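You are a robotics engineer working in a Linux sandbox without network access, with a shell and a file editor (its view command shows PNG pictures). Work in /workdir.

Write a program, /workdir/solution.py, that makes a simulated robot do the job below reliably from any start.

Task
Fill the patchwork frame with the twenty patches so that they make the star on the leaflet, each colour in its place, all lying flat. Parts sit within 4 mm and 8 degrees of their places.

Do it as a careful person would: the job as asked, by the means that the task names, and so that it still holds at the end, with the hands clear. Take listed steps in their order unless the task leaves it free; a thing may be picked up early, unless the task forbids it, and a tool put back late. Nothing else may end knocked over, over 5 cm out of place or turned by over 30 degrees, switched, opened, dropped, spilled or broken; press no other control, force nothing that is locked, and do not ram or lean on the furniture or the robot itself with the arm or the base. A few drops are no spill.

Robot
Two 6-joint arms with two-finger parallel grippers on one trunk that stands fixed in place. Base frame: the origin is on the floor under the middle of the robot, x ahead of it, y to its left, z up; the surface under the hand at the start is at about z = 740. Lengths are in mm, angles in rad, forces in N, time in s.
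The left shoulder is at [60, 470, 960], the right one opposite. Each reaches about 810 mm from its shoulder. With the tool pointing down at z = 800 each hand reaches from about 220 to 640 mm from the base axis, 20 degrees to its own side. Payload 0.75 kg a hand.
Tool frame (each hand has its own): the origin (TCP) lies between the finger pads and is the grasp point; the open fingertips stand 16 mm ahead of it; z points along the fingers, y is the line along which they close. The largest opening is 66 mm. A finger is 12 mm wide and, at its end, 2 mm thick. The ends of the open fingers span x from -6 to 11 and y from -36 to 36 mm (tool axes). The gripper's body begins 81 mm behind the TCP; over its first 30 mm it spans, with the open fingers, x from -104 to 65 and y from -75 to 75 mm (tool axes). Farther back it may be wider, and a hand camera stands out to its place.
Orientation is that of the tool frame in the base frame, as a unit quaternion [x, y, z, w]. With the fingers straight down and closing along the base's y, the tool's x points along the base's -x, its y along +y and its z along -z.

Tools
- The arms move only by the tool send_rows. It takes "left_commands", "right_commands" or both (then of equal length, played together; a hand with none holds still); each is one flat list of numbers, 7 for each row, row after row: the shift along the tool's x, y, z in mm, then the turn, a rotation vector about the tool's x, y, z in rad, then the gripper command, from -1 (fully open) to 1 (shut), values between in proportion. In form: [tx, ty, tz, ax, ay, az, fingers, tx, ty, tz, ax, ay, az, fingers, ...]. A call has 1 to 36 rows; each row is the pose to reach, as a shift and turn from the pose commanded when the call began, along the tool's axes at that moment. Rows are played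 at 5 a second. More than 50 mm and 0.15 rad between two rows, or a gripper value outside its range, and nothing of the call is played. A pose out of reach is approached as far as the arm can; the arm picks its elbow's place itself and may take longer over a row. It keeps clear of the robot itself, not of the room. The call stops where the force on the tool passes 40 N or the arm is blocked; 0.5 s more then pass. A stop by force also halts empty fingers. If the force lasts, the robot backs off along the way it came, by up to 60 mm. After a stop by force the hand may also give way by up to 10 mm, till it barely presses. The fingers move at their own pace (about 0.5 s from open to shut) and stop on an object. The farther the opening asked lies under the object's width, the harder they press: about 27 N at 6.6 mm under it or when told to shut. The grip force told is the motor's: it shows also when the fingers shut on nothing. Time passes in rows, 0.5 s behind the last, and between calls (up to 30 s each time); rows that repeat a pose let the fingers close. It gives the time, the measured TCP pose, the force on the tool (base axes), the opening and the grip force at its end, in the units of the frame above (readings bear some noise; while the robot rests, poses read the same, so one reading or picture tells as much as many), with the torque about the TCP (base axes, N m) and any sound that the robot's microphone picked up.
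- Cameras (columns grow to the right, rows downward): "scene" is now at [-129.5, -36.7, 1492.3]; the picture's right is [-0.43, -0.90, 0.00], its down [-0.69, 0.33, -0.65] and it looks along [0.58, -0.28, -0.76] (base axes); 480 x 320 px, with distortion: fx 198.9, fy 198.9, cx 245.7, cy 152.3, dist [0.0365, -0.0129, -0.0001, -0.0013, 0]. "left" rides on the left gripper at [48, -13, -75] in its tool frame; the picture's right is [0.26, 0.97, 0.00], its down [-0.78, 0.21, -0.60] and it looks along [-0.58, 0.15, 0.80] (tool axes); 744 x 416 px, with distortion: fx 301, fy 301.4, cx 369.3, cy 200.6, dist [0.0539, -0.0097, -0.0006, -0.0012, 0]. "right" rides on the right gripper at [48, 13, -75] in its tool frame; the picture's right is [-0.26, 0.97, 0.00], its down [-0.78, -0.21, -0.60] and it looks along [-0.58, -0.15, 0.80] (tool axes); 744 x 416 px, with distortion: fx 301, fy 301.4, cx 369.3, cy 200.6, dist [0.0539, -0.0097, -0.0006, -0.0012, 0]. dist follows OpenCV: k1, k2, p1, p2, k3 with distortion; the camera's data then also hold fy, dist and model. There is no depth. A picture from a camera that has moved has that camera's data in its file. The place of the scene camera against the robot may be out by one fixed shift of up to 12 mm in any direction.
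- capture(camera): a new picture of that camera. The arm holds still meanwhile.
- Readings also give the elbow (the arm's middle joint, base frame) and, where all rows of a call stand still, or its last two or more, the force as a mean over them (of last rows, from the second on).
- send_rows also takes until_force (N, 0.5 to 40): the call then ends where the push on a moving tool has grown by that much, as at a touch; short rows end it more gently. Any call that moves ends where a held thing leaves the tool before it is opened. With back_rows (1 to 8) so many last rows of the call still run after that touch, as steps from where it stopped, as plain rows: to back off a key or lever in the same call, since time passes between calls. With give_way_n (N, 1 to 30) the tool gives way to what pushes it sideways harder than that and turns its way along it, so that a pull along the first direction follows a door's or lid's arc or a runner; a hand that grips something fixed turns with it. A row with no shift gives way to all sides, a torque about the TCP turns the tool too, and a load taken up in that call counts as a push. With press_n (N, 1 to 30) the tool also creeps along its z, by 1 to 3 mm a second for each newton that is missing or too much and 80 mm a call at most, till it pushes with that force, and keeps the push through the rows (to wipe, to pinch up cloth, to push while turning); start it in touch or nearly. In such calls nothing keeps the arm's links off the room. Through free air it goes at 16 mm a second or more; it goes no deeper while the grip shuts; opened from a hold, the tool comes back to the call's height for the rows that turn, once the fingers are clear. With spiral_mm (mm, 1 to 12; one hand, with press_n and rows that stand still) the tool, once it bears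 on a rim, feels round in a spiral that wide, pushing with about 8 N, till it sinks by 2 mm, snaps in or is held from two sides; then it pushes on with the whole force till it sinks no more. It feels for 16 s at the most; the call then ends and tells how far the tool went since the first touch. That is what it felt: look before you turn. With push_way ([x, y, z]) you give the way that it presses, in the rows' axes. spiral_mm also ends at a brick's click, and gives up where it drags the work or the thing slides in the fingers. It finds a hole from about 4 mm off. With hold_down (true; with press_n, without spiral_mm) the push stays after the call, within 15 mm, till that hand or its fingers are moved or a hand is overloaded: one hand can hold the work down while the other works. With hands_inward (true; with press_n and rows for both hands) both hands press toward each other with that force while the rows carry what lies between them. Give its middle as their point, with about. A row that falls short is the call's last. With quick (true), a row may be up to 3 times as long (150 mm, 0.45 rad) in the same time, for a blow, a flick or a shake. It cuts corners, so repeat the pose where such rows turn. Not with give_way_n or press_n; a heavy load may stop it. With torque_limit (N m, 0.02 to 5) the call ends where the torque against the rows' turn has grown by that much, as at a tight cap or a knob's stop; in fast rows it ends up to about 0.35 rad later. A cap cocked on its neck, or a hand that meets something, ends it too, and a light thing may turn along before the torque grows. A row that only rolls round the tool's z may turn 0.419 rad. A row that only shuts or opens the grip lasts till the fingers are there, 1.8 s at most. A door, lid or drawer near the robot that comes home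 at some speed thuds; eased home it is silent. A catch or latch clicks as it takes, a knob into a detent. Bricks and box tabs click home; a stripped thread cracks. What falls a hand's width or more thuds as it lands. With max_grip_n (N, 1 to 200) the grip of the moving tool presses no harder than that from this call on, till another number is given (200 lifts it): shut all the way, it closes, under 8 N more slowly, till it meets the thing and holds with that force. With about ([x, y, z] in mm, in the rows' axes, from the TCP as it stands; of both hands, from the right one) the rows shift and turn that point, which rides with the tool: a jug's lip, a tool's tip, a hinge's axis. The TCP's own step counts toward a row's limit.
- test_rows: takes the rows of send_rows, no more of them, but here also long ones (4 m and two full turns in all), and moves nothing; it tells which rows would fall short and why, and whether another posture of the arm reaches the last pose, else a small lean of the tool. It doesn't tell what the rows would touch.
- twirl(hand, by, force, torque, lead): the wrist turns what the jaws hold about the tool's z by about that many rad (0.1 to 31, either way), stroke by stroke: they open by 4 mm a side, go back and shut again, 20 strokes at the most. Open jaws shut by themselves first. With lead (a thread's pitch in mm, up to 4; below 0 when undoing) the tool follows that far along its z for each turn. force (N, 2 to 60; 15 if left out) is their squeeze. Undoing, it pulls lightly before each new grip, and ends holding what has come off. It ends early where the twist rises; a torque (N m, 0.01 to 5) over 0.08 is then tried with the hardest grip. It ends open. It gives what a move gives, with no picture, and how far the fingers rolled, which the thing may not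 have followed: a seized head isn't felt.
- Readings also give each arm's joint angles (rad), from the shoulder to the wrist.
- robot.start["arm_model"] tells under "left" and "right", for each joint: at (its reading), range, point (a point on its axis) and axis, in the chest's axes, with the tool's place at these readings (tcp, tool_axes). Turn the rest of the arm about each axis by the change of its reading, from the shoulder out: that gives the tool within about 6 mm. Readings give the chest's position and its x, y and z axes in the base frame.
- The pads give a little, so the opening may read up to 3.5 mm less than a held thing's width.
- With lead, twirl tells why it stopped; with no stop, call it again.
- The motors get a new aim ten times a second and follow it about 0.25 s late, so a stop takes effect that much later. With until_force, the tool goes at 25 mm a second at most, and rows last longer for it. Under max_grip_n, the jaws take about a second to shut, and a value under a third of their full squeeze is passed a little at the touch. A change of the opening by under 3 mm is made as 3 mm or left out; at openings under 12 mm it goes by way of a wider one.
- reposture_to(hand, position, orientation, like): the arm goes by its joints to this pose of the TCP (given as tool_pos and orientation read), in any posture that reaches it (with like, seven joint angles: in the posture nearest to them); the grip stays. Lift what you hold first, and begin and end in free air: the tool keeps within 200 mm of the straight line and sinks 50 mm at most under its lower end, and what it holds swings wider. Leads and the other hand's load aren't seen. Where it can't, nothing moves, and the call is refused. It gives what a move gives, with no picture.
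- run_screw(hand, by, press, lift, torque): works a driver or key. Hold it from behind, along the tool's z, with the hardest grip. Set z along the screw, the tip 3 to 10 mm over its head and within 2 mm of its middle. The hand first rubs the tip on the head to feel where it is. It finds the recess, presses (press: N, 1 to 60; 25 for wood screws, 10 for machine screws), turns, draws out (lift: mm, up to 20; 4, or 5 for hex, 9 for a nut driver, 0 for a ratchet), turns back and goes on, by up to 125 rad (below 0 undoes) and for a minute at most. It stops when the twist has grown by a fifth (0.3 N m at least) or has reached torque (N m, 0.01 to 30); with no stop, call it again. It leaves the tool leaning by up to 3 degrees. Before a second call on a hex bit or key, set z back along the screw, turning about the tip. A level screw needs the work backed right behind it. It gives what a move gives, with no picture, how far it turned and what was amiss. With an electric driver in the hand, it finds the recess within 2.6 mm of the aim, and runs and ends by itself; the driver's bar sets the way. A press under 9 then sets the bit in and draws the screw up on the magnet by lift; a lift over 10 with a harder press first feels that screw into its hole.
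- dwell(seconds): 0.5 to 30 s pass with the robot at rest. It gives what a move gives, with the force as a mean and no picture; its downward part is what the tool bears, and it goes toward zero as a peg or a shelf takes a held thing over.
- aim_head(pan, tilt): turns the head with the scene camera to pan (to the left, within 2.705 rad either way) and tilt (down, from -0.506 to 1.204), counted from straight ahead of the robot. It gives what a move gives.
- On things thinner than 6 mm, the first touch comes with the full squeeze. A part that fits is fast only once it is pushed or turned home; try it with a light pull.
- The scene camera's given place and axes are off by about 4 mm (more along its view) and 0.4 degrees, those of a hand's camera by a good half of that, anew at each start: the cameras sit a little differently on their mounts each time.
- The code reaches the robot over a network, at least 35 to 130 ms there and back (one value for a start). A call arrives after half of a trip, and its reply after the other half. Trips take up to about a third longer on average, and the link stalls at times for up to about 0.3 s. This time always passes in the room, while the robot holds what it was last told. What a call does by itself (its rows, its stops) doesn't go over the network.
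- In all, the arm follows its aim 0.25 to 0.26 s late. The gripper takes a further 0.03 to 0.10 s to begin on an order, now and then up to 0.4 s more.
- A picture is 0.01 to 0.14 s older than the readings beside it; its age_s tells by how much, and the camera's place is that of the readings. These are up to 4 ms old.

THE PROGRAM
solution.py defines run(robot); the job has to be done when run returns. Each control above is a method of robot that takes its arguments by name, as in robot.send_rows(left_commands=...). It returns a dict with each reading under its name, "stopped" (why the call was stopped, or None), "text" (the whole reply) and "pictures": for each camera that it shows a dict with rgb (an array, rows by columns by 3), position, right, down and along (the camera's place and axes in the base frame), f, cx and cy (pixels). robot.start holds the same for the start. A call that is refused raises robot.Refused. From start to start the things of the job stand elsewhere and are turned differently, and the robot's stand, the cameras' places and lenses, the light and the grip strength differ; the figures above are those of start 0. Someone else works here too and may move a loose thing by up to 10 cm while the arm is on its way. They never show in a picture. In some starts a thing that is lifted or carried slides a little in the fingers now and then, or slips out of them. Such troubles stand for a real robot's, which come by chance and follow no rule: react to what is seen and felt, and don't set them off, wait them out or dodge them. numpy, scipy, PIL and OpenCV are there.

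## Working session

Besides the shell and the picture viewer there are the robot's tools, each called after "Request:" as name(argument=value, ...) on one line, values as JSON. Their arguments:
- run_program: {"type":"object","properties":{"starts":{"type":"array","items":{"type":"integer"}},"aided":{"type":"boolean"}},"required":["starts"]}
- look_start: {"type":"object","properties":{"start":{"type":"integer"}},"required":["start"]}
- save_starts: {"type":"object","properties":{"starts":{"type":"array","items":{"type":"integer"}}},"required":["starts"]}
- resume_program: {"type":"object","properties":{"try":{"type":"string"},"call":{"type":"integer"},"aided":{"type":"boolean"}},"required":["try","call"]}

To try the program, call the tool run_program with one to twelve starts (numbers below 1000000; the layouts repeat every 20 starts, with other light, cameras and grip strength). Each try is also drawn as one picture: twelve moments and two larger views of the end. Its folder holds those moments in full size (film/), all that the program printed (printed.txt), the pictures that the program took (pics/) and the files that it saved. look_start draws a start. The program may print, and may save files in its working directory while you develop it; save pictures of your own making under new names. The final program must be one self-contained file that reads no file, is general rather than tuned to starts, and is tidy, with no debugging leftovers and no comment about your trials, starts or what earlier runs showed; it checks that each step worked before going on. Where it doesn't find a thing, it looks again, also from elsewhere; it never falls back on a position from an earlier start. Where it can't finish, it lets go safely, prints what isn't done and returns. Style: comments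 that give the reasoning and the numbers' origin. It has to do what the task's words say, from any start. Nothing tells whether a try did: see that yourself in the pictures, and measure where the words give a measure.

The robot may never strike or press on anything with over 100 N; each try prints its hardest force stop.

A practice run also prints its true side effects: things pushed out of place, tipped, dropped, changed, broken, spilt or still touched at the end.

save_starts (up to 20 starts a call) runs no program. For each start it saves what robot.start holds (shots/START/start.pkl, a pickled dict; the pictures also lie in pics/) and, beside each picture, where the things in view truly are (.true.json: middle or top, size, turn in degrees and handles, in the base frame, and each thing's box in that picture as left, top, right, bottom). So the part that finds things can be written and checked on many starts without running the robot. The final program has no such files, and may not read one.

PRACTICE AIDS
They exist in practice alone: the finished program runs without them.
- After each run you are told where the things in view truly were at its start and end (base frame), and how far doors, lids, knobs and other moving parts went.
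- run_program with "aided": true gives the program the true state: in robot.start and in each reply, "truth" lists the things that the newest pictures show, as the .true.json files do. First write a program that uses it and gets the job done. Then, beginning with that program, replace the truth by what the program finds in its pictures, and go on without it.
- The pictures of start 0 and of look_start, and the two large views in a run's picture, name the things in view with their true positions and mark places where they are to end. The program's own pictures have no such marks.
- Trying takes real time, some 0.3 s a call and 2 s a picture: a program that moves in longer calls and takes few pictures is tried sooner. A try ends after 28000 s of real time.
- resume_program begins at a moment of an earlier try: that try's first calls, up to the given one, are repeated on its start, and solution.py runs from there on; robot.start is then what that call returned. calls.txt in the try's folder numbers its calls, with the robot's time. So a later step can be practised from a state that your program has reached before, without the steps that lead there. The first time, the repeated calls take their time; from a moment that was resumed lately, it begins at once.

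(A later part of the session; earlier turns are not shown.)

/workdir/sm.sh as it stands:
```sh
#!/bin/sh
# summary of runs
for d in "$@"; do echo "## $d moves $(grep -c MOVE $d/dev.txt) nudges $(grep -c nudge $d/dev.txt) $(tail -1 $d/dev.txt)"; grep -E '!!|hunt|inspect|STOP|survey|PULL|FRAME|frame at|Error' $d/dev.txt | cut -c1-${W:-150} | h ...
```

Request:
run_program(starts=[5,14,0,17,18,19,2,3,4,6], aided=true)

```text
start 5: the program ran to its end; ended at 2125 s after 1183 calls; force stops 0; side effects: none; picture: runs/017_start5/film.png
truly, at the start (base frame, mm): patchwork frame middle [419.0, -53.0, 748.0], turned -89.0 degrees; square patch middle [492.0, -219.0, 755.0], turned -178.0 degrees; large triangle patch middle [558.0, -353.0, 755.0], turned -91.0 degrees; small triangle patch middle [394.0, -289.0, 755.0], turned 175.0 degrees; small triangle patch middle [319.0, 298.0, 755.0], turned -177.0 degrees; square patch middle [344.0, -219.0, 755.0], turned 178.0 degrees; square patch middle [469.0, 294.0, 755.0], turned 87.0 degrees; large triangle patch middle [577.0, -248.0, 755.0], turned 132.0 degrees; small triangle patch middle [457.0, 223.0, 755.0], turned 53.0 degrees; small triangle patch middle [420.0, -369.0, 755.0], turned -3.0 degrees; square patch middle [324.0, 207.0, 755.0], turned 22.0 degrees; square patch middle [395.0, 297.0, 755.0], turned -90.0 degrees; large triangle patch middle [529.0, 157.0, 755.0], turned -96.0 degrees; small triangle patch middle [416.0, -221.0, 755.0], turned -174.0 degrees; small triangle patch middle [494.0, -369.0, 755.0], turned 5.0 degrees; square patch middle [344.0, -371.0, 755.0], turned -87.0 degrees
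truly, at the end (base frame, mm): patchwork frame middle [417.0, -55.0, 748.0], turned -90.0 degrees; square patch middle [358.0, -115.0, 759.0], turned -1.0 degrees; large triangle patch middle [356.0, -55.0, 759.0], turned 90.0 degrees; small triangle patch middle [475.0, -32.0, 759.0], turned -90.0 degrees; small triangle patch middle [475.0, -75.0, 759.0], turned -1.0 degrees; square patch middle [397.0, -34.0, 759.0], turned 90.0 degrees; square patch middle [476.0, 6.0, 759.0], turned 180.0 degrees; large triangle patch middle [417.0, -116.0, 759.0], turned 180.0 degrees; small triangle patch middle [398.0, 4.0, 759.0], turned 0.0 degrees; small triangle patch middle [396.0, -115.0, 759.0], turned -90.0 degrees; square patch middle [397.0, -77.0, 759.0], turned 180.0 degrees; square patch middle [476.0, -114.0, 759.0], turned -1.0 degrees; large triangle patch middle [477.0, -54.0, 759.0], turned -89.0 degrees; small triangle patch middle [359.0, -76.0, 759.0], turned 90.0 degrees; small triangle patch middle [358.0, -35.0, 759.0], turned 180.0 degrees; square patch middle [437.0, -74.0, 759.0], turned 179.0 degrees
The star is complete.

start 14: the program ran to its end; ended at 1199 s after 628 calls; force stops 0; side effects: none; picture: runs/017_start14/film.png
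truly, at the start (base frame, mm): patchwork frame middle [446.0, -196.0, 748.0], turned -84.0 degrees; square patch middle [503.0, -369.0, 755.0], turned -177.0 degrees; large triangle patch middle [586.0, -540.0, 755.0], turned 40.0 degrees; small triangle patch middle [359.0, -450.0, 755.0], turned -82.0 degrees; small triangle patch middle [342.0, 139.0, 755.0], turned -174.0 degrees; square patch middle [355.0, -372.0, 755.0], turned 180.0 degrees; square patch middle [492.0, 141.0, 755.0], turned 90.0 degrees; large triangle patch middle [576.0, -409.0, 755.0], turned -121.0 degrees; small triangle patch middle [342.0, 67.0, 755.0], turned 91.0 degrees; small triangle patch middle [434.0, -521.0, 755.0], turned -2.0 degrees; square patch middle [418.0, -11.0, 755.0], turned 174.0 degrees; square patch middle [418.0, 141.0, 755.0], turned -87.0 degrees; large triangle patch middle [630.0, 111.0, 751.0], turned -96.0 degrees; small triangle patch middle [427.0, -373.0, 755.0], turned -173.0 degrees; small triangle patch middle [508.0, -519.0, 755.0], turned 7.0 degrees; square patch middle [339.0, -508.0, 755.0], turned -72.0 degrees
truly, at the end (base frame, mm): patchwork frame middle [446.0, -198.0, 748.0], turned -84.0 degrees; square patch middle [500.0, -132.0, 759.0], turned -174.0 degrees; large triangle patch middle [507.0, -190.0, 759.0], turned -84.0 degrees; small triangle patch middle [473.0, -256.0, 759.0], turned -174.0 degrees; small triangle patch middle [431.0, -261.0, 759.0], turned -84.0 degrees; square patch middle [423.0, -180.0, 759.0], turned -84.0 degrees; square patch middle [513.0, -252.0, 759.0], turned 6.0 degrees; large triangle patch middle [441.0, -137.0, 759.0], turned 6.0 degrees; small triangle patch middle [389.0, -226.0, 759.0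], turned 95.0 degrees; small triangle patch middle [461.0, -136.0, 759.0], turned 95.0 degrees; square patch middle [428.0, -222.0, 759.0], turned -84.0 degrees; square patch middle [380.0, -145.0, 759.0], turned 6.0 degrees; large triangle patch middle [385.0, -205.0, 759.0], turned 96.0 degrees; small triangle patch middle [504.0, -170.0, 759.0], turned -84.0 degrees; small triangle patch middle [510.0, -213.0, 759.0], turned 5.0 degrees; square patch middle [467.0, -215.0, 759.0], turned -84.0 degrees
The star is complete.

start 0: the program ran to its end; ended at 1299 s after 636 calls; force stops 0; side effects: none; picture: runs/017_start0/film.png
truly, at the start (base frame, mm): patchwork frame middle [533.0, -149.0, 748.0], turned -88.0 degrees; square patch middle [543.0, -309.0, 755.0], turned 143.0 degrees; large triangle patch middle [608.0, -453.0, 755.0], turned -91.0 degrees; small triangle patch middle [396.0, -397.0, 755.0], turned -83.0 degrees; small triangle patch middle [403.0, 201.0, 755.0], turned -178.0 degrees; square patch middle [395.0, -306.0, 755.0], turned 175.0 degrees; square patch middle [552.0, 194.0, 755.0], turned 86.0 degrees; large triangle patch middle [612.0, -317.0, 755.0], turned 83.0 degrees; small triangle patch middle [398.0, 129.0, 755.0], turned 87.0 degrees; small triangle patch middle [470.0, -469.0, 755.0], turned -3.0 degrees; square patch middle [469.0, 46.0, 755.0], turned 170.0 degrees; square patch middle [479.0, 198.0, 755.0], turned -91.0 degrees; large triangle patch middle [610.0, 56.0, 755.0], turned -97.0 degrees; small triangle patch middle [466.0, -321.0, 755.0], turned -174.0 degrees; small triangle patch middle [544.0, -469.0, 755.0], turned 5.0 degrees; square patch middle [396.0, -459.0, 755.0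], turned 141.0 degrees
truly, at the end (base frame, mm): patchwork frame middle [534.0, -148.0, 748.0], turned -88.0 degrees; square patch middle [471.0, -90.0, 759.0], turned -178.0 degrees; large triangle patch middle [473.0, -151.0, 759.0], turned 92.0 degrees; small triangle patch middle [559.0, -206.0, 759.0], turned -177.0 degrees; small triangle patch middle [553.0, -87.0, 759.0], turned 93.0 degrees; square patch middle [514.0, -128.0, 759.0], turned -87.0 degrees; square patch middle [598.0, -206.0, 759.0], turned 2.0 degrees; large triangle patch middle [537.0, -209.0, 759.0], turned -178.0 degrees; small triangle patch middle [594.0, -124.0, 759.0], turned -87.0 degrees; small triangle patch middle [515.0, -209.0, 759.0], turned -87.0 degrees; square patch middle [554.0, -126.0, 759.0], turned 92.0 degrees; square patch middle [476.0, -210.0, 759.0], turned 92.0 degrees; large triangle patch middle [596.0, -145.0, 759.0], turned -88.0 degrees; small triangle patch middle [511.0, -88.0, 759.0], turned 5.0 degrees; small triangle patch middle [473.0, -129.0, 759.0], turned -177.0 degrees; square patch middle [557.0, -168.0, 759.0], turned 3.0 degrees
The star is complete.

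start 17: the program ran to its end; ended at 1328 s after 677 calls; force stops 0; side effects: none; picture: runs/017_start17/film.png
truly, at the start (base frame, mm): patchwork frame middle [515.0, -84.0, 748.0], turned -93.0 degrees; square patch middle [540.0, -270.0, 755.0], turned 179.0 degrees; large triangle patch middle [599.0, -407.0, 755.0], turned -94.0 degrees; small triangle patch middle [430.0, -341.0, 755.0], turned 29.0 degrees; small triangle patch middle [385.0, 232.0, 755.0], turned -174.0 degrees; square patch middle [404.0, -251.0, 755.0], turned 100.0 degrees; square patch middle [535.0, 235.0, 755.0], turned 90.0 degrees; large triangle patch middle [605.0, -291.0, 755.0], turned -99.0 degrees; small triangle patch middle [385.0, 160.0, 755.0], turned 91.0 degrees; small triangle patch middle [461.0, -416.0, 755.0], turned -6.0 degrees; square patch middle [461.0, 82.0, 755.0], turned 174.0 degrees; square patch middle [461.0, 234.0, 755.0], turned -87.0 degrees; large triangle patch middle [678.0, 211.0, 751.0], turned -98.0 degrees; small triangle patch middle [464.0, -268.0, 755.0], turned -177.0 degrees; small triangle patch middle [534.0, -419.0, 755.0], turned 2.0 degrees; square patch middle [533.0, -357.0, 755.0], turned 96.0 degrees
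truly, at the end (base frame, mm): patchwork frame middle [514.0, -84.0, 748.0], turned -94.0 degrees; square patch middle [449.0, -140.0, 759.0], turned -4.0 degrees; large triangle patch middle [453.0, -81.0, 759.0], turned 87.0 degrees; small triangle patch middle [533.0, -145.0, 759.0], turned 177.0 degrees; small triangle patch middle [539.0, -25.0, 759.0], turned 86.0 degrees; square patch middle [497.0, -65.0, 759.0], turned -93.0 degrees; square patch middle [578.0, -27.0, 759.0], turned 86.0 degrees; large triangle patch middle [511.0, -144.0, 759.0], turned 175.0 degrees; small triangle patch middle [575.0, -65.0, 759.0], turned -93.0 degrees; small triangle patch middle [459.0, -59.0, 759.0], turned 177.0 degrees; square patch middle [536.0, -65.0, 759.0], turned 87.0 degrees; square patch middle [571.0, -148.0, 759.0], turned -93.0 degrees; large triangle patch middle [575.0, -88.0, 759.0], turned -94.0 degrees; small triangle patch middle [452.0, -102.0, 759.0], turned 86.0 degrees; small triangle patch middle [488.0, -142.0, 759.0], turned -95.0 degrees; square patch middle [534.0, -107.0, 759.0], turned -3.0 degrees
The star is complete.

start 18: the program ran to its end; ended at 1060 s after 562 calls; force stops 0; side effects: none; picture: runs/017_start18/film.png
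truly, at the start (base frame, mm): patchwork frame middle [403.0, -195.0, 748.0], turned -93.0 degrees; square patch middle [451.0, -365.0, 755.0], turned -179.0 degrees; large triangle patch middle [514.0, -500.0, 755.0], turned -92.0 degrees; small triangle patch middle [303.0, -440.0, 755.0], turned -85.0 degrees; small triangle patch middle [304.0, 149.0, 755.0], turned -180.0 degrees; square patch middle [303.0, -362.0, 755.0], turned 177.0 degrees; square patch middle [453.0, 137.0, 755.0], turned 84.0 degrees; large triangle patch middle [516.0, -384.0, 755.0], turned -97.0 degrees; small triangle patch middle [297.0, 78.0, 755.0], turned 85.0 degrees; small triangle patch middle [376.0, -514.0, 755.0], turned -4.0 degrees; square patch middle [365.0, -7.0, 755.0], turned 168.0 degrees; square patch middle [379.0, 144.0, 755.0], turned -93.0 degrees; large triangle patch middle [506.0, -2.0, 755.0], turned -99.0 degrees; small triangle patch middle [375.0, -366.0, 755.0], turned -176.0 degrees; small triangle patch middle [450.0, -515.0, 755.0], turned 4.0 degrees; square patch middle [300.0, -514.0, 755.0], turned -88.0 degrees
truly, at the end (base frame, mm): patchwork frame middle [402.0, -195.0, 748.0], turned -94.0 degrees; square patch middle [467.0, -138.0, 759.0], turned 176.0 degrees; large triangle patch middle [462.0, -198.0, 759.0], turned -94.0 degrees; small triangle patch middle [339.0, -213.0, 759.0], turned 87.0 degrees; small triangle patch middle [375.0, -253.0, 759.0], turned -94.0 degrees; square patch middle [381.0, -173.0, 759.0], turned -94.0 degrees; square patch middle [337.0, -252.0, 759.0], turned -94.0 degrees; large triangle patch middle [405.0, -134.0, 759.0], turned -4.0 degrees; small triangle patch middle [420.0, -256.0, 759.0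], turned 176.0 degrees; small triangle patch middle [428.0, -136.0, 759.0], turned 87.0 degrees; square patch middle [423.0, -175.0, 759.0], turned 87.0 degrees; square patch middle [458.0, -259.0, 759.0], turned 176.0 degrees; large triangle patch middle [341.0, -190.0, 759.0], turned 86.0 degrees; small triangle patch middle [462.0, -177.0, 759.0], turned -93.0 degrees; small triangle patch middle [460.0, -220.0, 759.0], turned -4.0 degrees; square patch middle [420.0, -215.0, 759.0], turned -93.0 degrees
The star is complete.

start 19: the program ran to its end; ended at 1119 s after 583 calls; force stops 0; side effects: none; picture: runs/017_start19/film.png
truly, at the start (base frame, mm): patchwork frame middle [428.0, -97.0, 748.0], turned -96.0 degrees; square patch middle [442.0, -269.0, 755.0], turned -178.0 degrees; large triangle patch middle [508.0, -403.0, 755.0], turned -91.0 degrees; small triangle patch middle [296.0, -347.0, 755.0], turned -83.0 degrees; small triangle patch middle [297.0, 230.0, 755.0], turned -176.0 degrees; square patch middle [294.0, -269.0, 755.0], turned 178.0 degrees; square patch middle [446.0, 228.0, 755.0], turned 88.0 degrees; large triangle patch middle [508.0, -287.0, 755.0], turned -96.0 degrees; small triangle patch middle [294.0, 158.0, 755.0], turned 89.0 degrees; small triangle patch middle [370.0, -419.0, 755.0], turned -3.0 degrees; square patch middle [373.0, 106.0, 755.0], turned 174.0 degrees; square patch middle [372.0, 230.0, 755.0], turned -89.0 degrees; large triangle patch middle [446.0, 59.0, 755.0], turned 165.0 degrees; small triangle patch middle [366.0, -271.0, 755.0], turned -174.0 degrees; small triangle patch middle [444.0, -419.0, 755.0], turned 5.0 degrees; square patch middle [276.0, -414.0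, 755.0], turned -147.0 degrees
truly, at the end (base frame, mm): patchwork frame middle [427.0, -98.0, 748.0], turned -96.0 degrees; square patch middle [373.0, -31.0, 759.0], turned -95.0 degrees; large triangle patch middle [487.0, -104.0, 759.0], turned -95.0 degrees; small triangle patch middle [441.0, -161.0, 759.0], turned 175.0 degrees; small triangle patch middle [454.0, -41.0, 759.0], turned 84.0 degrees; square patch middle [407.0, -76.0, 759.0], turned -95.0 degrees; square patch middle [361.0, -153.0, 759.0], turned -96.0 degrees; large triangle patch middle [366.0, -94.0, 759.0], turned 84.0 degrees; small triangle patch middle [365.0, -115.0, 759.0], turned 85.0 degrees; small triangle patch middle [369.0, -72.0, 759.0], turned 175.0 degrees; square patch middle [405.0, -116.0, 759.0], turned 85.0 degrees; square patch middle [481.0, -164.0, 759.0], turned 174.0 degrees; large triangle patch middle [420.0, -159.0, 759.0], turned 174.0 degrees; small triangle patch middle [411.0, -36.0, 759.0], turned -5.0 degrees; small triangle patch middle [484.0, -125.0, 759.0], turned -5.0 degrees; square patch middle [445.0, -120.0, 759.0], turned 85.0 degrees
The star is complete.

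start 2: the program ran to its end; ended at 1091 s after 567 calls; force stops 0; side effects: none; picture: runs/017_start2/film.png
truly, at the start (base frame, mm): patchwork frame middle [407.0, -151.0, 748.0], turned -90.0 degrees; square patch middle [442.0, -319.0, 755.0], turned -178.0 degrees; large triangle patch middle [508.0, -453.0, 755.0], turned -91.0 degrees; small triangle patch middle [296.0, -397.0, 755.0], turned -83.0 degrees; small triangle patch middle [295.0, 208.0, 755.0], turned 179.0 degrees; square patch middle [280.0, -294.0, 755.0], turned -92.0 degrees; square patch middle [444.0, 194.0, 755.0], turned 84.0 degrees; large triangle patch middle [508.0, -337.0, 755.0], turned -96.0 degrees; small triangle patch middle [287.0, 137.0, 755.0], turned 84.0 degrees; small triangle patch middle [370.0, -469.0, 755.0], turned -3.0 degrees; square patch middle [354.0, 51.0, 755.0], turned 168.0 degrees; square patch middle [371.0, 202.0, 755.0], turned -94.0 degrees; large triangle patch middle [510.0, 36.0, 755.0], turned 69.0 degrees; small triangle patch middle [366.0, -321.0, 755.0], turned -174.0 degrees; small triangle patch middle [435.0, -431.0, 755.0], turned 136.0 degrees; square patch middle [294.0, -471.0, 755.0], turned -87.0 degrees
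truly, at the end (base frame, mm): patchwork frame middle [409.0, -150.0, 748.0], turned -90.0 degrees; square patch middle [470.0, -89.0, 759.0], turned 180.0 degrees; large triangle patch middle [410.0, -89.0, 759.0], turned 0.0 degrees; small triangle patch middle [432.0, -211.0, 759.0], turned 180.0 degrees; small triangle patch middle [388.0, -210.0, 759.0], turned -90.0 degrees; square patch middle [389.0, -130.0, 759.0], turned 0.0 degrees; square patch middle [349.0, -211.0, 759.0], turned 180.0 degrees; large triangle patch middle [470.0, -151.0, 759.0], turned -90.0 degrees; small triangle patch middle [349.0, -172.0, 759.0], turned 90.0 degrees; small triangle patch middle [432.0, -90.0, 759.0], turned 90.0 degrees; square patch middle [389.0, -171.0, 759.0], turned -90.0 degrees; square patch middle [470.0, -211.0, 759.0], turned 180.0 degrees; large triangle patch middle [409.0, -211.0, 759.0], turned 180.0 degrees; small triangle patch middle [470.0, -129.0, 759.0], turned -90.0 degrees; small triangle patch middle [470.0, -172.0, 759.0], turned 0.0 degrees; square patch middle [431.0, -170.0, 759.0], turned -91.0 degrees
The star is complete.

start 3: the program ran to its end; ended at 1109 s after 539 calls; force stops 0; side effects: none; picture: runs/017_start3/film.png
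truly, at the start (base frame, mm): patchwork frame middle [501.0, -35.0, 748.0], turned -76.0 degrees; square patch middle [492.0, -219.0, 755.0], turned -178.0 degrees; large triangle patch middle [558.0, -353.0, 755.0], turned -91.0 degrees; small triangle patch middle [346.0, -297.0, 755.0], turned -83.0 degrees; small triangle patch middle [351.0, 307.0, 755.0], turned -176.0 degrees; square patch middle [325.0, -227.0, 755.0], turned 84.0 degrees; square patch middle [501.0, 304.0, 755.0], turned 88.0 degrees; large triangle patch middle [558.0, -237.0, 755.0], turned -96.0 degrees; small triangle patch middle [349.0, 235.0, 755.0], turned 89.0 degrees; small triangle patch middle [420.0, -369.0, 755.0], turned -3.0 degrees; square patch middle [422.0, 154.0, 755.0], turned 172.0 degrees; square patch middle [427.0, 306.0, 755.0], turned -89.0 degrees; large triangle patch middle [572.0, 140.0, 755.0], turned 66.0 degrees; small triangle patch middle [416.0, -221.0, 755.0], turned -174.0 degrees; small triangle patch middle [494.0, -369.0, 755.0], turned 5.0 degrees; square patch middle [344.0, -371.0, 755.0], turned -87.0 degrees
truly, at the end (base frame, mm): patchwork frame middle [501.0, -34.0, 748.0], turned -76.0 degrees; square patch middle [457.0, -108.0, 759.0], turned 14.0 degrees; large triangle patch middle [442.0, -50.0, 759.0], turned 104.0 degrees; small triangle patch middle [537.0, -87.0, 759.0], turned -166.0 degrees; small triangle patch middle [507.0, 29.0, 759.0], turned 105.0 degrees; square patch middle [476.0, -18.0, 759.0], turned -166.0 degrees; square patch middle [575.0, -78.0, 759.0], turned 104.0 degrees; large triangle patch middle [516.0, -94.0, 759.0], turned -166.0 degrees; small triangle patch middle [466.0, 19.0, 759.0], turned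 15.0 degrees; small triangle patch middle [437.0, -29.0, 759.0], turned -166.0 degrees; square patch middle [517.0, -9.0, 759.0], turned -75.0 degrees; square patch middle [546.0, 39.0, 759.0], turned 14.0 degrees; large triangle patch middle [486.0, 25.0, 759.0], turned 14.0 degrees; small triangle patch middle [448.0, -70.0, 759.0], turned 104.0 degrees; small triangle patch middle [496.0, -98.0, 759.0], turned -75.0 degrees; square patch middle [527.0, -48.0, 759.0], turned -166.0 degrees
The star is complete.

start 4: the program ran to its end; ended at 1295 s after 638 calls; force stops 0; side effects: none; picture: runs/017_start4/film.png
truly, at the start (base frame, mm): patchwork frame middle [495.0, -140.0, 748.0], turned -88.0 degrees; square patch middle [496.0, -349.0, 755.0], turned -125.0 degrees; large triangle patch middle [568.0, -448.0, 755.0], turned -88.0 degrees; small triangle patch middle [355.0, -401.0, 755.0], turned -81.0 degrees; small triangle patch middle [328.0, 184.0, 755.0], turned -176.0 degrees; square patch middle [349.0, -323.0, 755.0], turned -179.0 degrees; square patch middle [478.0, 184.0, 755.0], turned 89.0 degrees; large triangle patch middle [564.0, -332.0, 755.0], turned -94.0 degrees; small triangle patch middle [394.0, 97.0, 755.0], turned 30.0 degrees; small triangle patch middle [432.0, -470.0, 755.0], turned -1.0 degrees; square patch middle [401.0, 33.0, 755.0], turned 173.0 degrees; square patch middle [404.0, 185.0, 755.0], turned -89.0 degrees; large triangle patch middle [541.0, 49.0, 755.0], turned -95.0 degrees; small triangle patch middle [421.0, -323.0, 755.0], turned -172.0 degrees; small triangle patch middle [619.0, -481.0, 751.0], turned 137.0 degrees; square patch middle [355.0, -475.0, 755.0], turned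 -85.0 degrees
truly, at the end (base frame, mm): patchwork frame middle [493.0, -140.0, 748.0], turned -88.0 degrees; square patch middle [430.0, -83.0, 759.0], turned -88.0 degrees; large triangle patch middle [495.0, -202.0, 759.0], turned -177.0 degrees; small triangle patch middle [517.0, -200.0, 759.0], turned -177.0 degrees; small triangle patch middle [511.0, -80.0, 759.0], turned 92.0 degrees; square patch middle [471.0, -121.0, 759.0], turned -88.0 degrees; square patch middle [556.0, -198.0, 759.0], turned 2.0 degrees; large triangle patch middle [432.0, -143.0, 759.0], turned 93.0 degrees; small triangle patch middle [552.0, -117.0, 759.0], turned -88.0 degrees; small triangle patch middle [433.0, -122.0, 759.0], turned -178.0 degrees; square patch middle [511.0, -120.0, 759.0], turned 92.0 degrees; square patch middle [435.0, -204.0, 759.0], turned 92.0 degrees; large triangle patch middle [555.0, -138.0, 759.0], turned -88.0 degrees; small triangle patch middle [468.0, -82.0, 759.0], turned 2.0 degrees; small triangle patch middle [473.0, -203.0, 759.0], turned -87.0 degrees; square patch middle [514.0, -161.0, 759.0], turned -177.0 degrees
The star is complete.

start 6: the program ran to its end; ended at 1486 s after 749 calls; force stops 0; side effects: none; picture: runs/017_start6/film.png
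truly, at the start (base frame, mm): patchwork frame middle [483.0, -136.0, 748.0], turned -90.0 degrees; square patch middle [507.0, -335.0, 755.0], turned 178.0 degrees; large triangle patch middle [557.0, -495.0, 755.0], turned -108.0 degrees; small triangle patch middle [356.0, -402.0, 755.0], turned -88.0 degrees; small triangle patch middle [337.0, 194.0, 755.0], turned -179.0 degrees; square patch middle [359.0, -324.0, 755.0], turned 174.0 degrees; square patch middle [487.0, 185.0, 755.0], turned 86.0 degrees; large triangle patch middle [571.0, -357.0, 755.0], turned -100.0 degrees; small triangle patch middle [331.0, 122.0, 755.0], turned 86.0 degrees; small triangle patch middle [424.0, -479.0, 755.0], turned -7.0 degrees; square patch middle [401.0, 39.0, 755.0], turned 170.0 degrees; square patch middle [413.0, 190.0, 755.0], turned -92.0 degrees; large triangle patch middle [542.0, 46.0, 755.0], turned -98.0 degrees; small triangle patch middle [420.0, -334.0, 755.0], turned -63.0 degrees; small triangle patch middle [498.0, -484.0, 755.0], turned 1.0 degrees; square patch middle [348.0, -475.0, 755.0], turned -91.0 degrees
truly, at the end (base frame, mm): patchwork frame middle [483.0, -135.0, 748.0], turned -90.0 degrees; square patch middle [422.0, -74.0, 759.0], turned -90.0 degrees; large triangle patch middle [482.0, -196.0, 759.0], turned 180.0 degrees; small triangle patch middle [504.0, -195.0, 759.0], turned 180.0 degrees; small triangle patch middle [506.0, -75.0, 759.0], turned 89.0 degrees; square patch middle [462.0, -115.0, 759.0], turned -90.0 degrees; square patch middle [543.0, -197.0, 759.0], turned 0.0 degrees; large triangle patch middle [421.0, -134.0, 759.0], turned 90.0 degrees; small triangle patch middle [542.0, -114.0, 759.0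], turned -91.0 degrees; small triangle patch middle [460.0, -193.0, 759.0], turned -89.0 degrees; square patch middle [463.0, -155.0, 759.0], turned -90.0 degrees; square patch middle [421.0, -195.0, 759.0], turned 90.0 degrees; large triangle patch middle [544.0, -136.0, 759.0], turned -90.0 degrees; small triangle patch middle [462.0, -75.0, 759.0], turned 0.0 degrees; small triangle patch middle [422.0, -113.0, 759.0], turned 180.0 degrees; square patch middle [504.0, -156.0, 759.0], turned 180.0 degrees
The star is complete.
```

```bash
cd /workdir && cp solution.py sol_017.py && W=190 N=12 ./sm.sh runs/017_*
```

```text
## runs/017_start0 moves 28 nudges 181  636  1299 END pics 144 real 749 cpu 93
  78   209 survey [ 534.6 -150.3  748.     2.1] [4, 4, 4, 4, 2, 2] [-9.2  3.2 -1.9 15.2  1.2 16.5] [ 30.3  -2.7  -3.3 -84.8   7.2  16.7]
 635  1294 inspect True 1.2/0 1.4/0 1.5/1 1.1/0 1.8/0 0.7/0 1.3/1 1.4/3 1.5/0 1.0/1 0.7/0 0.6/0 0.7/1 1.2/0 0.7/0 0.7/0 0.6/0 1.0/1 1.5/1 1.6/0
## runs/017_start14 moves 28 nudges 199  628  1199 END pics 142 real 662 cpu 66
  80   212 survey [ 448.  -197.4  748.     6.2] [4, 4, 4, 4, 2, 2] [ -2.   -0.2   1.1   7.2 -10.5   4. ] [ 14.2  -0.7  -2.5 -37.4   4.   28.4]
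 112   278 !! take Setback('the fingers missed the knob')
 155   368 hunt True
 155   368 !! confirm Setback('a green patch is not where it was')
 627  1193 inspect True 0.0/0 1.4/0 1.7/0 2.5/1 1.5/1 1.1/0 1.3/0 0.5/0 0.3/1 0.5/1 1.8/0 0.8/0 1.6/0 1.4/0 2.2/0 1.1/0 1.5/0 1.8/0 2.7/1 0.8/0
## runs/017_start17 moves 29 nudges 211  677  1328 END pics 151 real 741 cpu 78
  78   195 survey [511.7 -85.6 748.   -3.6] [4, 4, 4, 4, 2, 2] [-9.6  0.2 -7.6 17.2 35.8  5.2] [ -2.8  -2.7   4.1   1.    0.7 -57. ]
 632  1250 inspect False 1.5/0 0.9/0 1.9/0 1.2/0 0.5/0 1.3/0 2.9/1 2.4/0 2.3/1 2.4/0 1.0/0 0.9/0 2.3/0 2.5/1 1.4/1 1.1/0 0.9/2 1.2/0 1.5/1 1.8/0
 676  1322 inspect True 1.5/0 0.5/0 1.4/1 1.4/0 1.1/1 0.8/0 0.7/0 1.4/2 1.7/1 2.1/1 0.9/0 1.6/0 2.3/0 2.3/2 1.8/1 1.0/0 0.4/1 1.4/0 1.8/1 2.3/0
## runs/017_start18 moves 24 nudges 178  562  1060 END pics 129 real 603 cpu 63
  82   223 survey [ 407.5 -192.2  748.    -2.8] [4, 4, 4, 4, 2, 2] [  5.2   0.   -2.3   9.9 -38.7  36.6] [12.4 -1.3  5.7 -4.9 -1.3 13.5]
  87   240 hunt True
  87   240 !! confirm Setback('a green patch is not where it was')
 561  1057 inspect True 0.5/0 0.4/1 0.5/1 0.2/0 0.5/1 0.9/0 0.7/0 1.6/1 1.2/0 2.3/0 1.4/0 0.9/0 2.6/1 2.1/1 2.6/1 0.1/0 2.0/0 0.6/0 2.2/1 1.2/0
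## runs/017_start19 moves 25 nudges 182  583  1120 END pics 134 real 624 cpu 62
  77   192 survey [422.7 -99.1 748.   -6.1] [4, 4, 4, 4, 2, 2] [-16.5  -3.3   6.8  26.9  27.8 -76.3] [-17.4   0.9   8.3  31.9 -13.2  17.1]
 582  1113 inspect True 0.7/0 0.6/1 0.2/1 1.2/1 0.8/3 1.8/0 0.9/0 1.8/1 0.3/1 2.3/0 1.4/0 2.5/0 2.0/0 1.9/0 1.0/1 0.4/0 1.8/0 2.5/0 2.8/0 0.8/0
## runs/017_start2 moves 25 nudges 171  567  1091 END pics 134 real 623 cpu 70
  76   194 survey [ 404.8 -154.1  748.    -0.6] [4, 4, 4, 4, 2, 2] [ 10.    4.6  -2.4 -47.2  26.   18. ] [  7.1   0.3   2.4 -33.8  -1.5 -14.9]
 566  1085 inspect True 1.2/0 1.3/1 1.3/1 1.5/0 2.5/1 1.2/0 0.9/0 1.8/0 0.7/0 0.4/0 1.0/0 0.4/0 1.0/0 0.8/1 1.4/0 0.6/0 1.0/0 2.5/0 1.0/0 1.3/0
## runs/017_start3 moves 22 nudges 152  539  1109 END pics 126 real 617 cpu 60
  79   201 survey [504.8 -29.2 748.   14.2] [4, 4, 4, 4, 2, 2] [ -1.5  -1.6  -0.6  37.  -37.1   1.5] [-5.7  4.4 -5.2 49.4  9.  13. ]
 538  1103 inspect True 1.0/0 2.1/0 1.4/1 2.1/1 1.9/1 0.9/1 1.1/0 1.7/0 1.6/0 2.2/1 0.5/0 1.2/0 1.5/0 2.4/0 0.6/1 2.1/0 0.9/0 0.9/2 1.4/0 0.8/0
## runs/017_start4 moves 28 nudges 177  638  1294 END pics 143 real 731 cpu 78
  79   212 survey [ 493.2 -144.2  748.     2.1] [4, 4, 4, 4, 2, 2] [  7.7  -3.9  12.7 -40.3  -7.1   3.9] [ 12.9  -5.1   5.4 -49.8 -13.3 -31.4]
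 501  1048 !! put_down Setback('something is in the way of a patch')
 508  1059 !! put_down Setback('something is in the way of a patch')
 637  1290 inspect True 0.9/0 0.5/0 0.1/0 1.0/1 0.9/0 0.8/0 1.5/0 1.9/1 1.7/0 2.0/0 1.1/0 0.7/0 2.0/1 1.4/0 1.9/0 0.2/0 0.6/0 1.5/0 2.8/1 1.5/1
## runs/017_start5 moves 66 nudges 412 1183  2125 END pics 265 real 1114 cpu 117
  79   209 survey [428.  -54.5 748.    0.2] [4, 4, 4, 4, 2, 2] [-31.   -2.   -1.6  61.7 -14.2  10.5] [  8.3   2.2  -7.4 -42.7 -52.8  -2. ]
 706  1355 inspect False 1.1/0 3.5/0 1.6/1 1.9/1 2.0/1 2.0/0 3.5/0 4.0/0 2.6/0 4.1/0 3.2/1 2.4/1 2.6/0 3.0/0 2.0/0 1.0/1 1.0/2 0.5/2 2.5/0 2.6/0
 907  1671 hunt True
 907  1671 !! confirm Setback('a red patch is not where it was')
1067  1931 inspect False 1.2/1 1.4/1 2.4/0 3.0/0 1.3/0 3.5/0 1.5/0 1.6/0 2.6/1 2.4/0 1.2/1 1.3/0 1.6/1 0.5/1 1.6/1 0.5/0 1.1/0 1.1/0 0.7/0 1.9/1
1182  2120 inspect True 1.5/0 1.5/1 2.5/1 1.6/0 1.4/0 1.4/0 1.0/1 1.5/1 2.3/1 1.2/1 1.0/0 1.0/0 0.9/1 1.9/0 1.8/0 2.4/0 0.7/0 0.6/1 1.0/0 1.4/0
## runs/017_start6 moves 33 nudges 224  749  1486 END pics 175 real 790 cpu 88
  81   220 survey [ 486.  -138.5  748.    -0.9] [4, 4, 4, 4, 2, 2] [ -6.9   2.5   1.3   1.3 -13.4  10.9] [-21.6  -4.8   5.7  41.4 -50.2  38.6]
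 648  1316 inspect False 1.3/0 0.4/1 1.5/0 1.5/0 2.7/0 1.6/0 1.5/0 2.1/0 2.3/0 3.3/1 0.8/0 0.8/0 1.7/1 1.6/1 1.6/0 0.6/0 0.4/0 1.0/1 1.2/1 1.4/0
 681  1370 inspect False 1.3/0 1.1/0 1.4/0 1.4/0 3.2/0 1.4/0 1.5/1 0.9/1 2.5/1 1.2/1 0.7/0 1.2/0 1.8/2 1.9/0 1.4/0 0.4/0 0.1/0 0.8/0 1.4/2 1.4/0
 704  1407 inspect False 1.3/0 1.2/1 2.5/0 1.6/0 2.1/0 1.5/0 2.0/0 0.9/0 3.1/1 1.3/1 0.6/0 1.3/0 1.7/2 2.1/0 1.1/0 0.4/0 0.2/0 1.0/1 1.6/1 1.6/0
 726  1442 inspect False 1.3/0 1.1/0 0.6/0 1.4/0 1.9/0 1.6/0 2.1/0 0.9/1 2.9/1 1.3/1 0.6/0 1.1/0 1.7/1 1.7/1 1.1/0 0.5/0 0.2/0 0.9/0 1.5/2 1.6/0
 748  1480 inspect True 1.4/0 0.8/0 0.5/0 1.7/0 1.2/0 1.5/0 0.6/0 1.0/1 1.9/0 1.2/0 0.5/0 0.6/0 1.3/2 1.7/1 0.6/0 0.9/0 0.7/0 1.3/0 0.8/0 2.1/0
```

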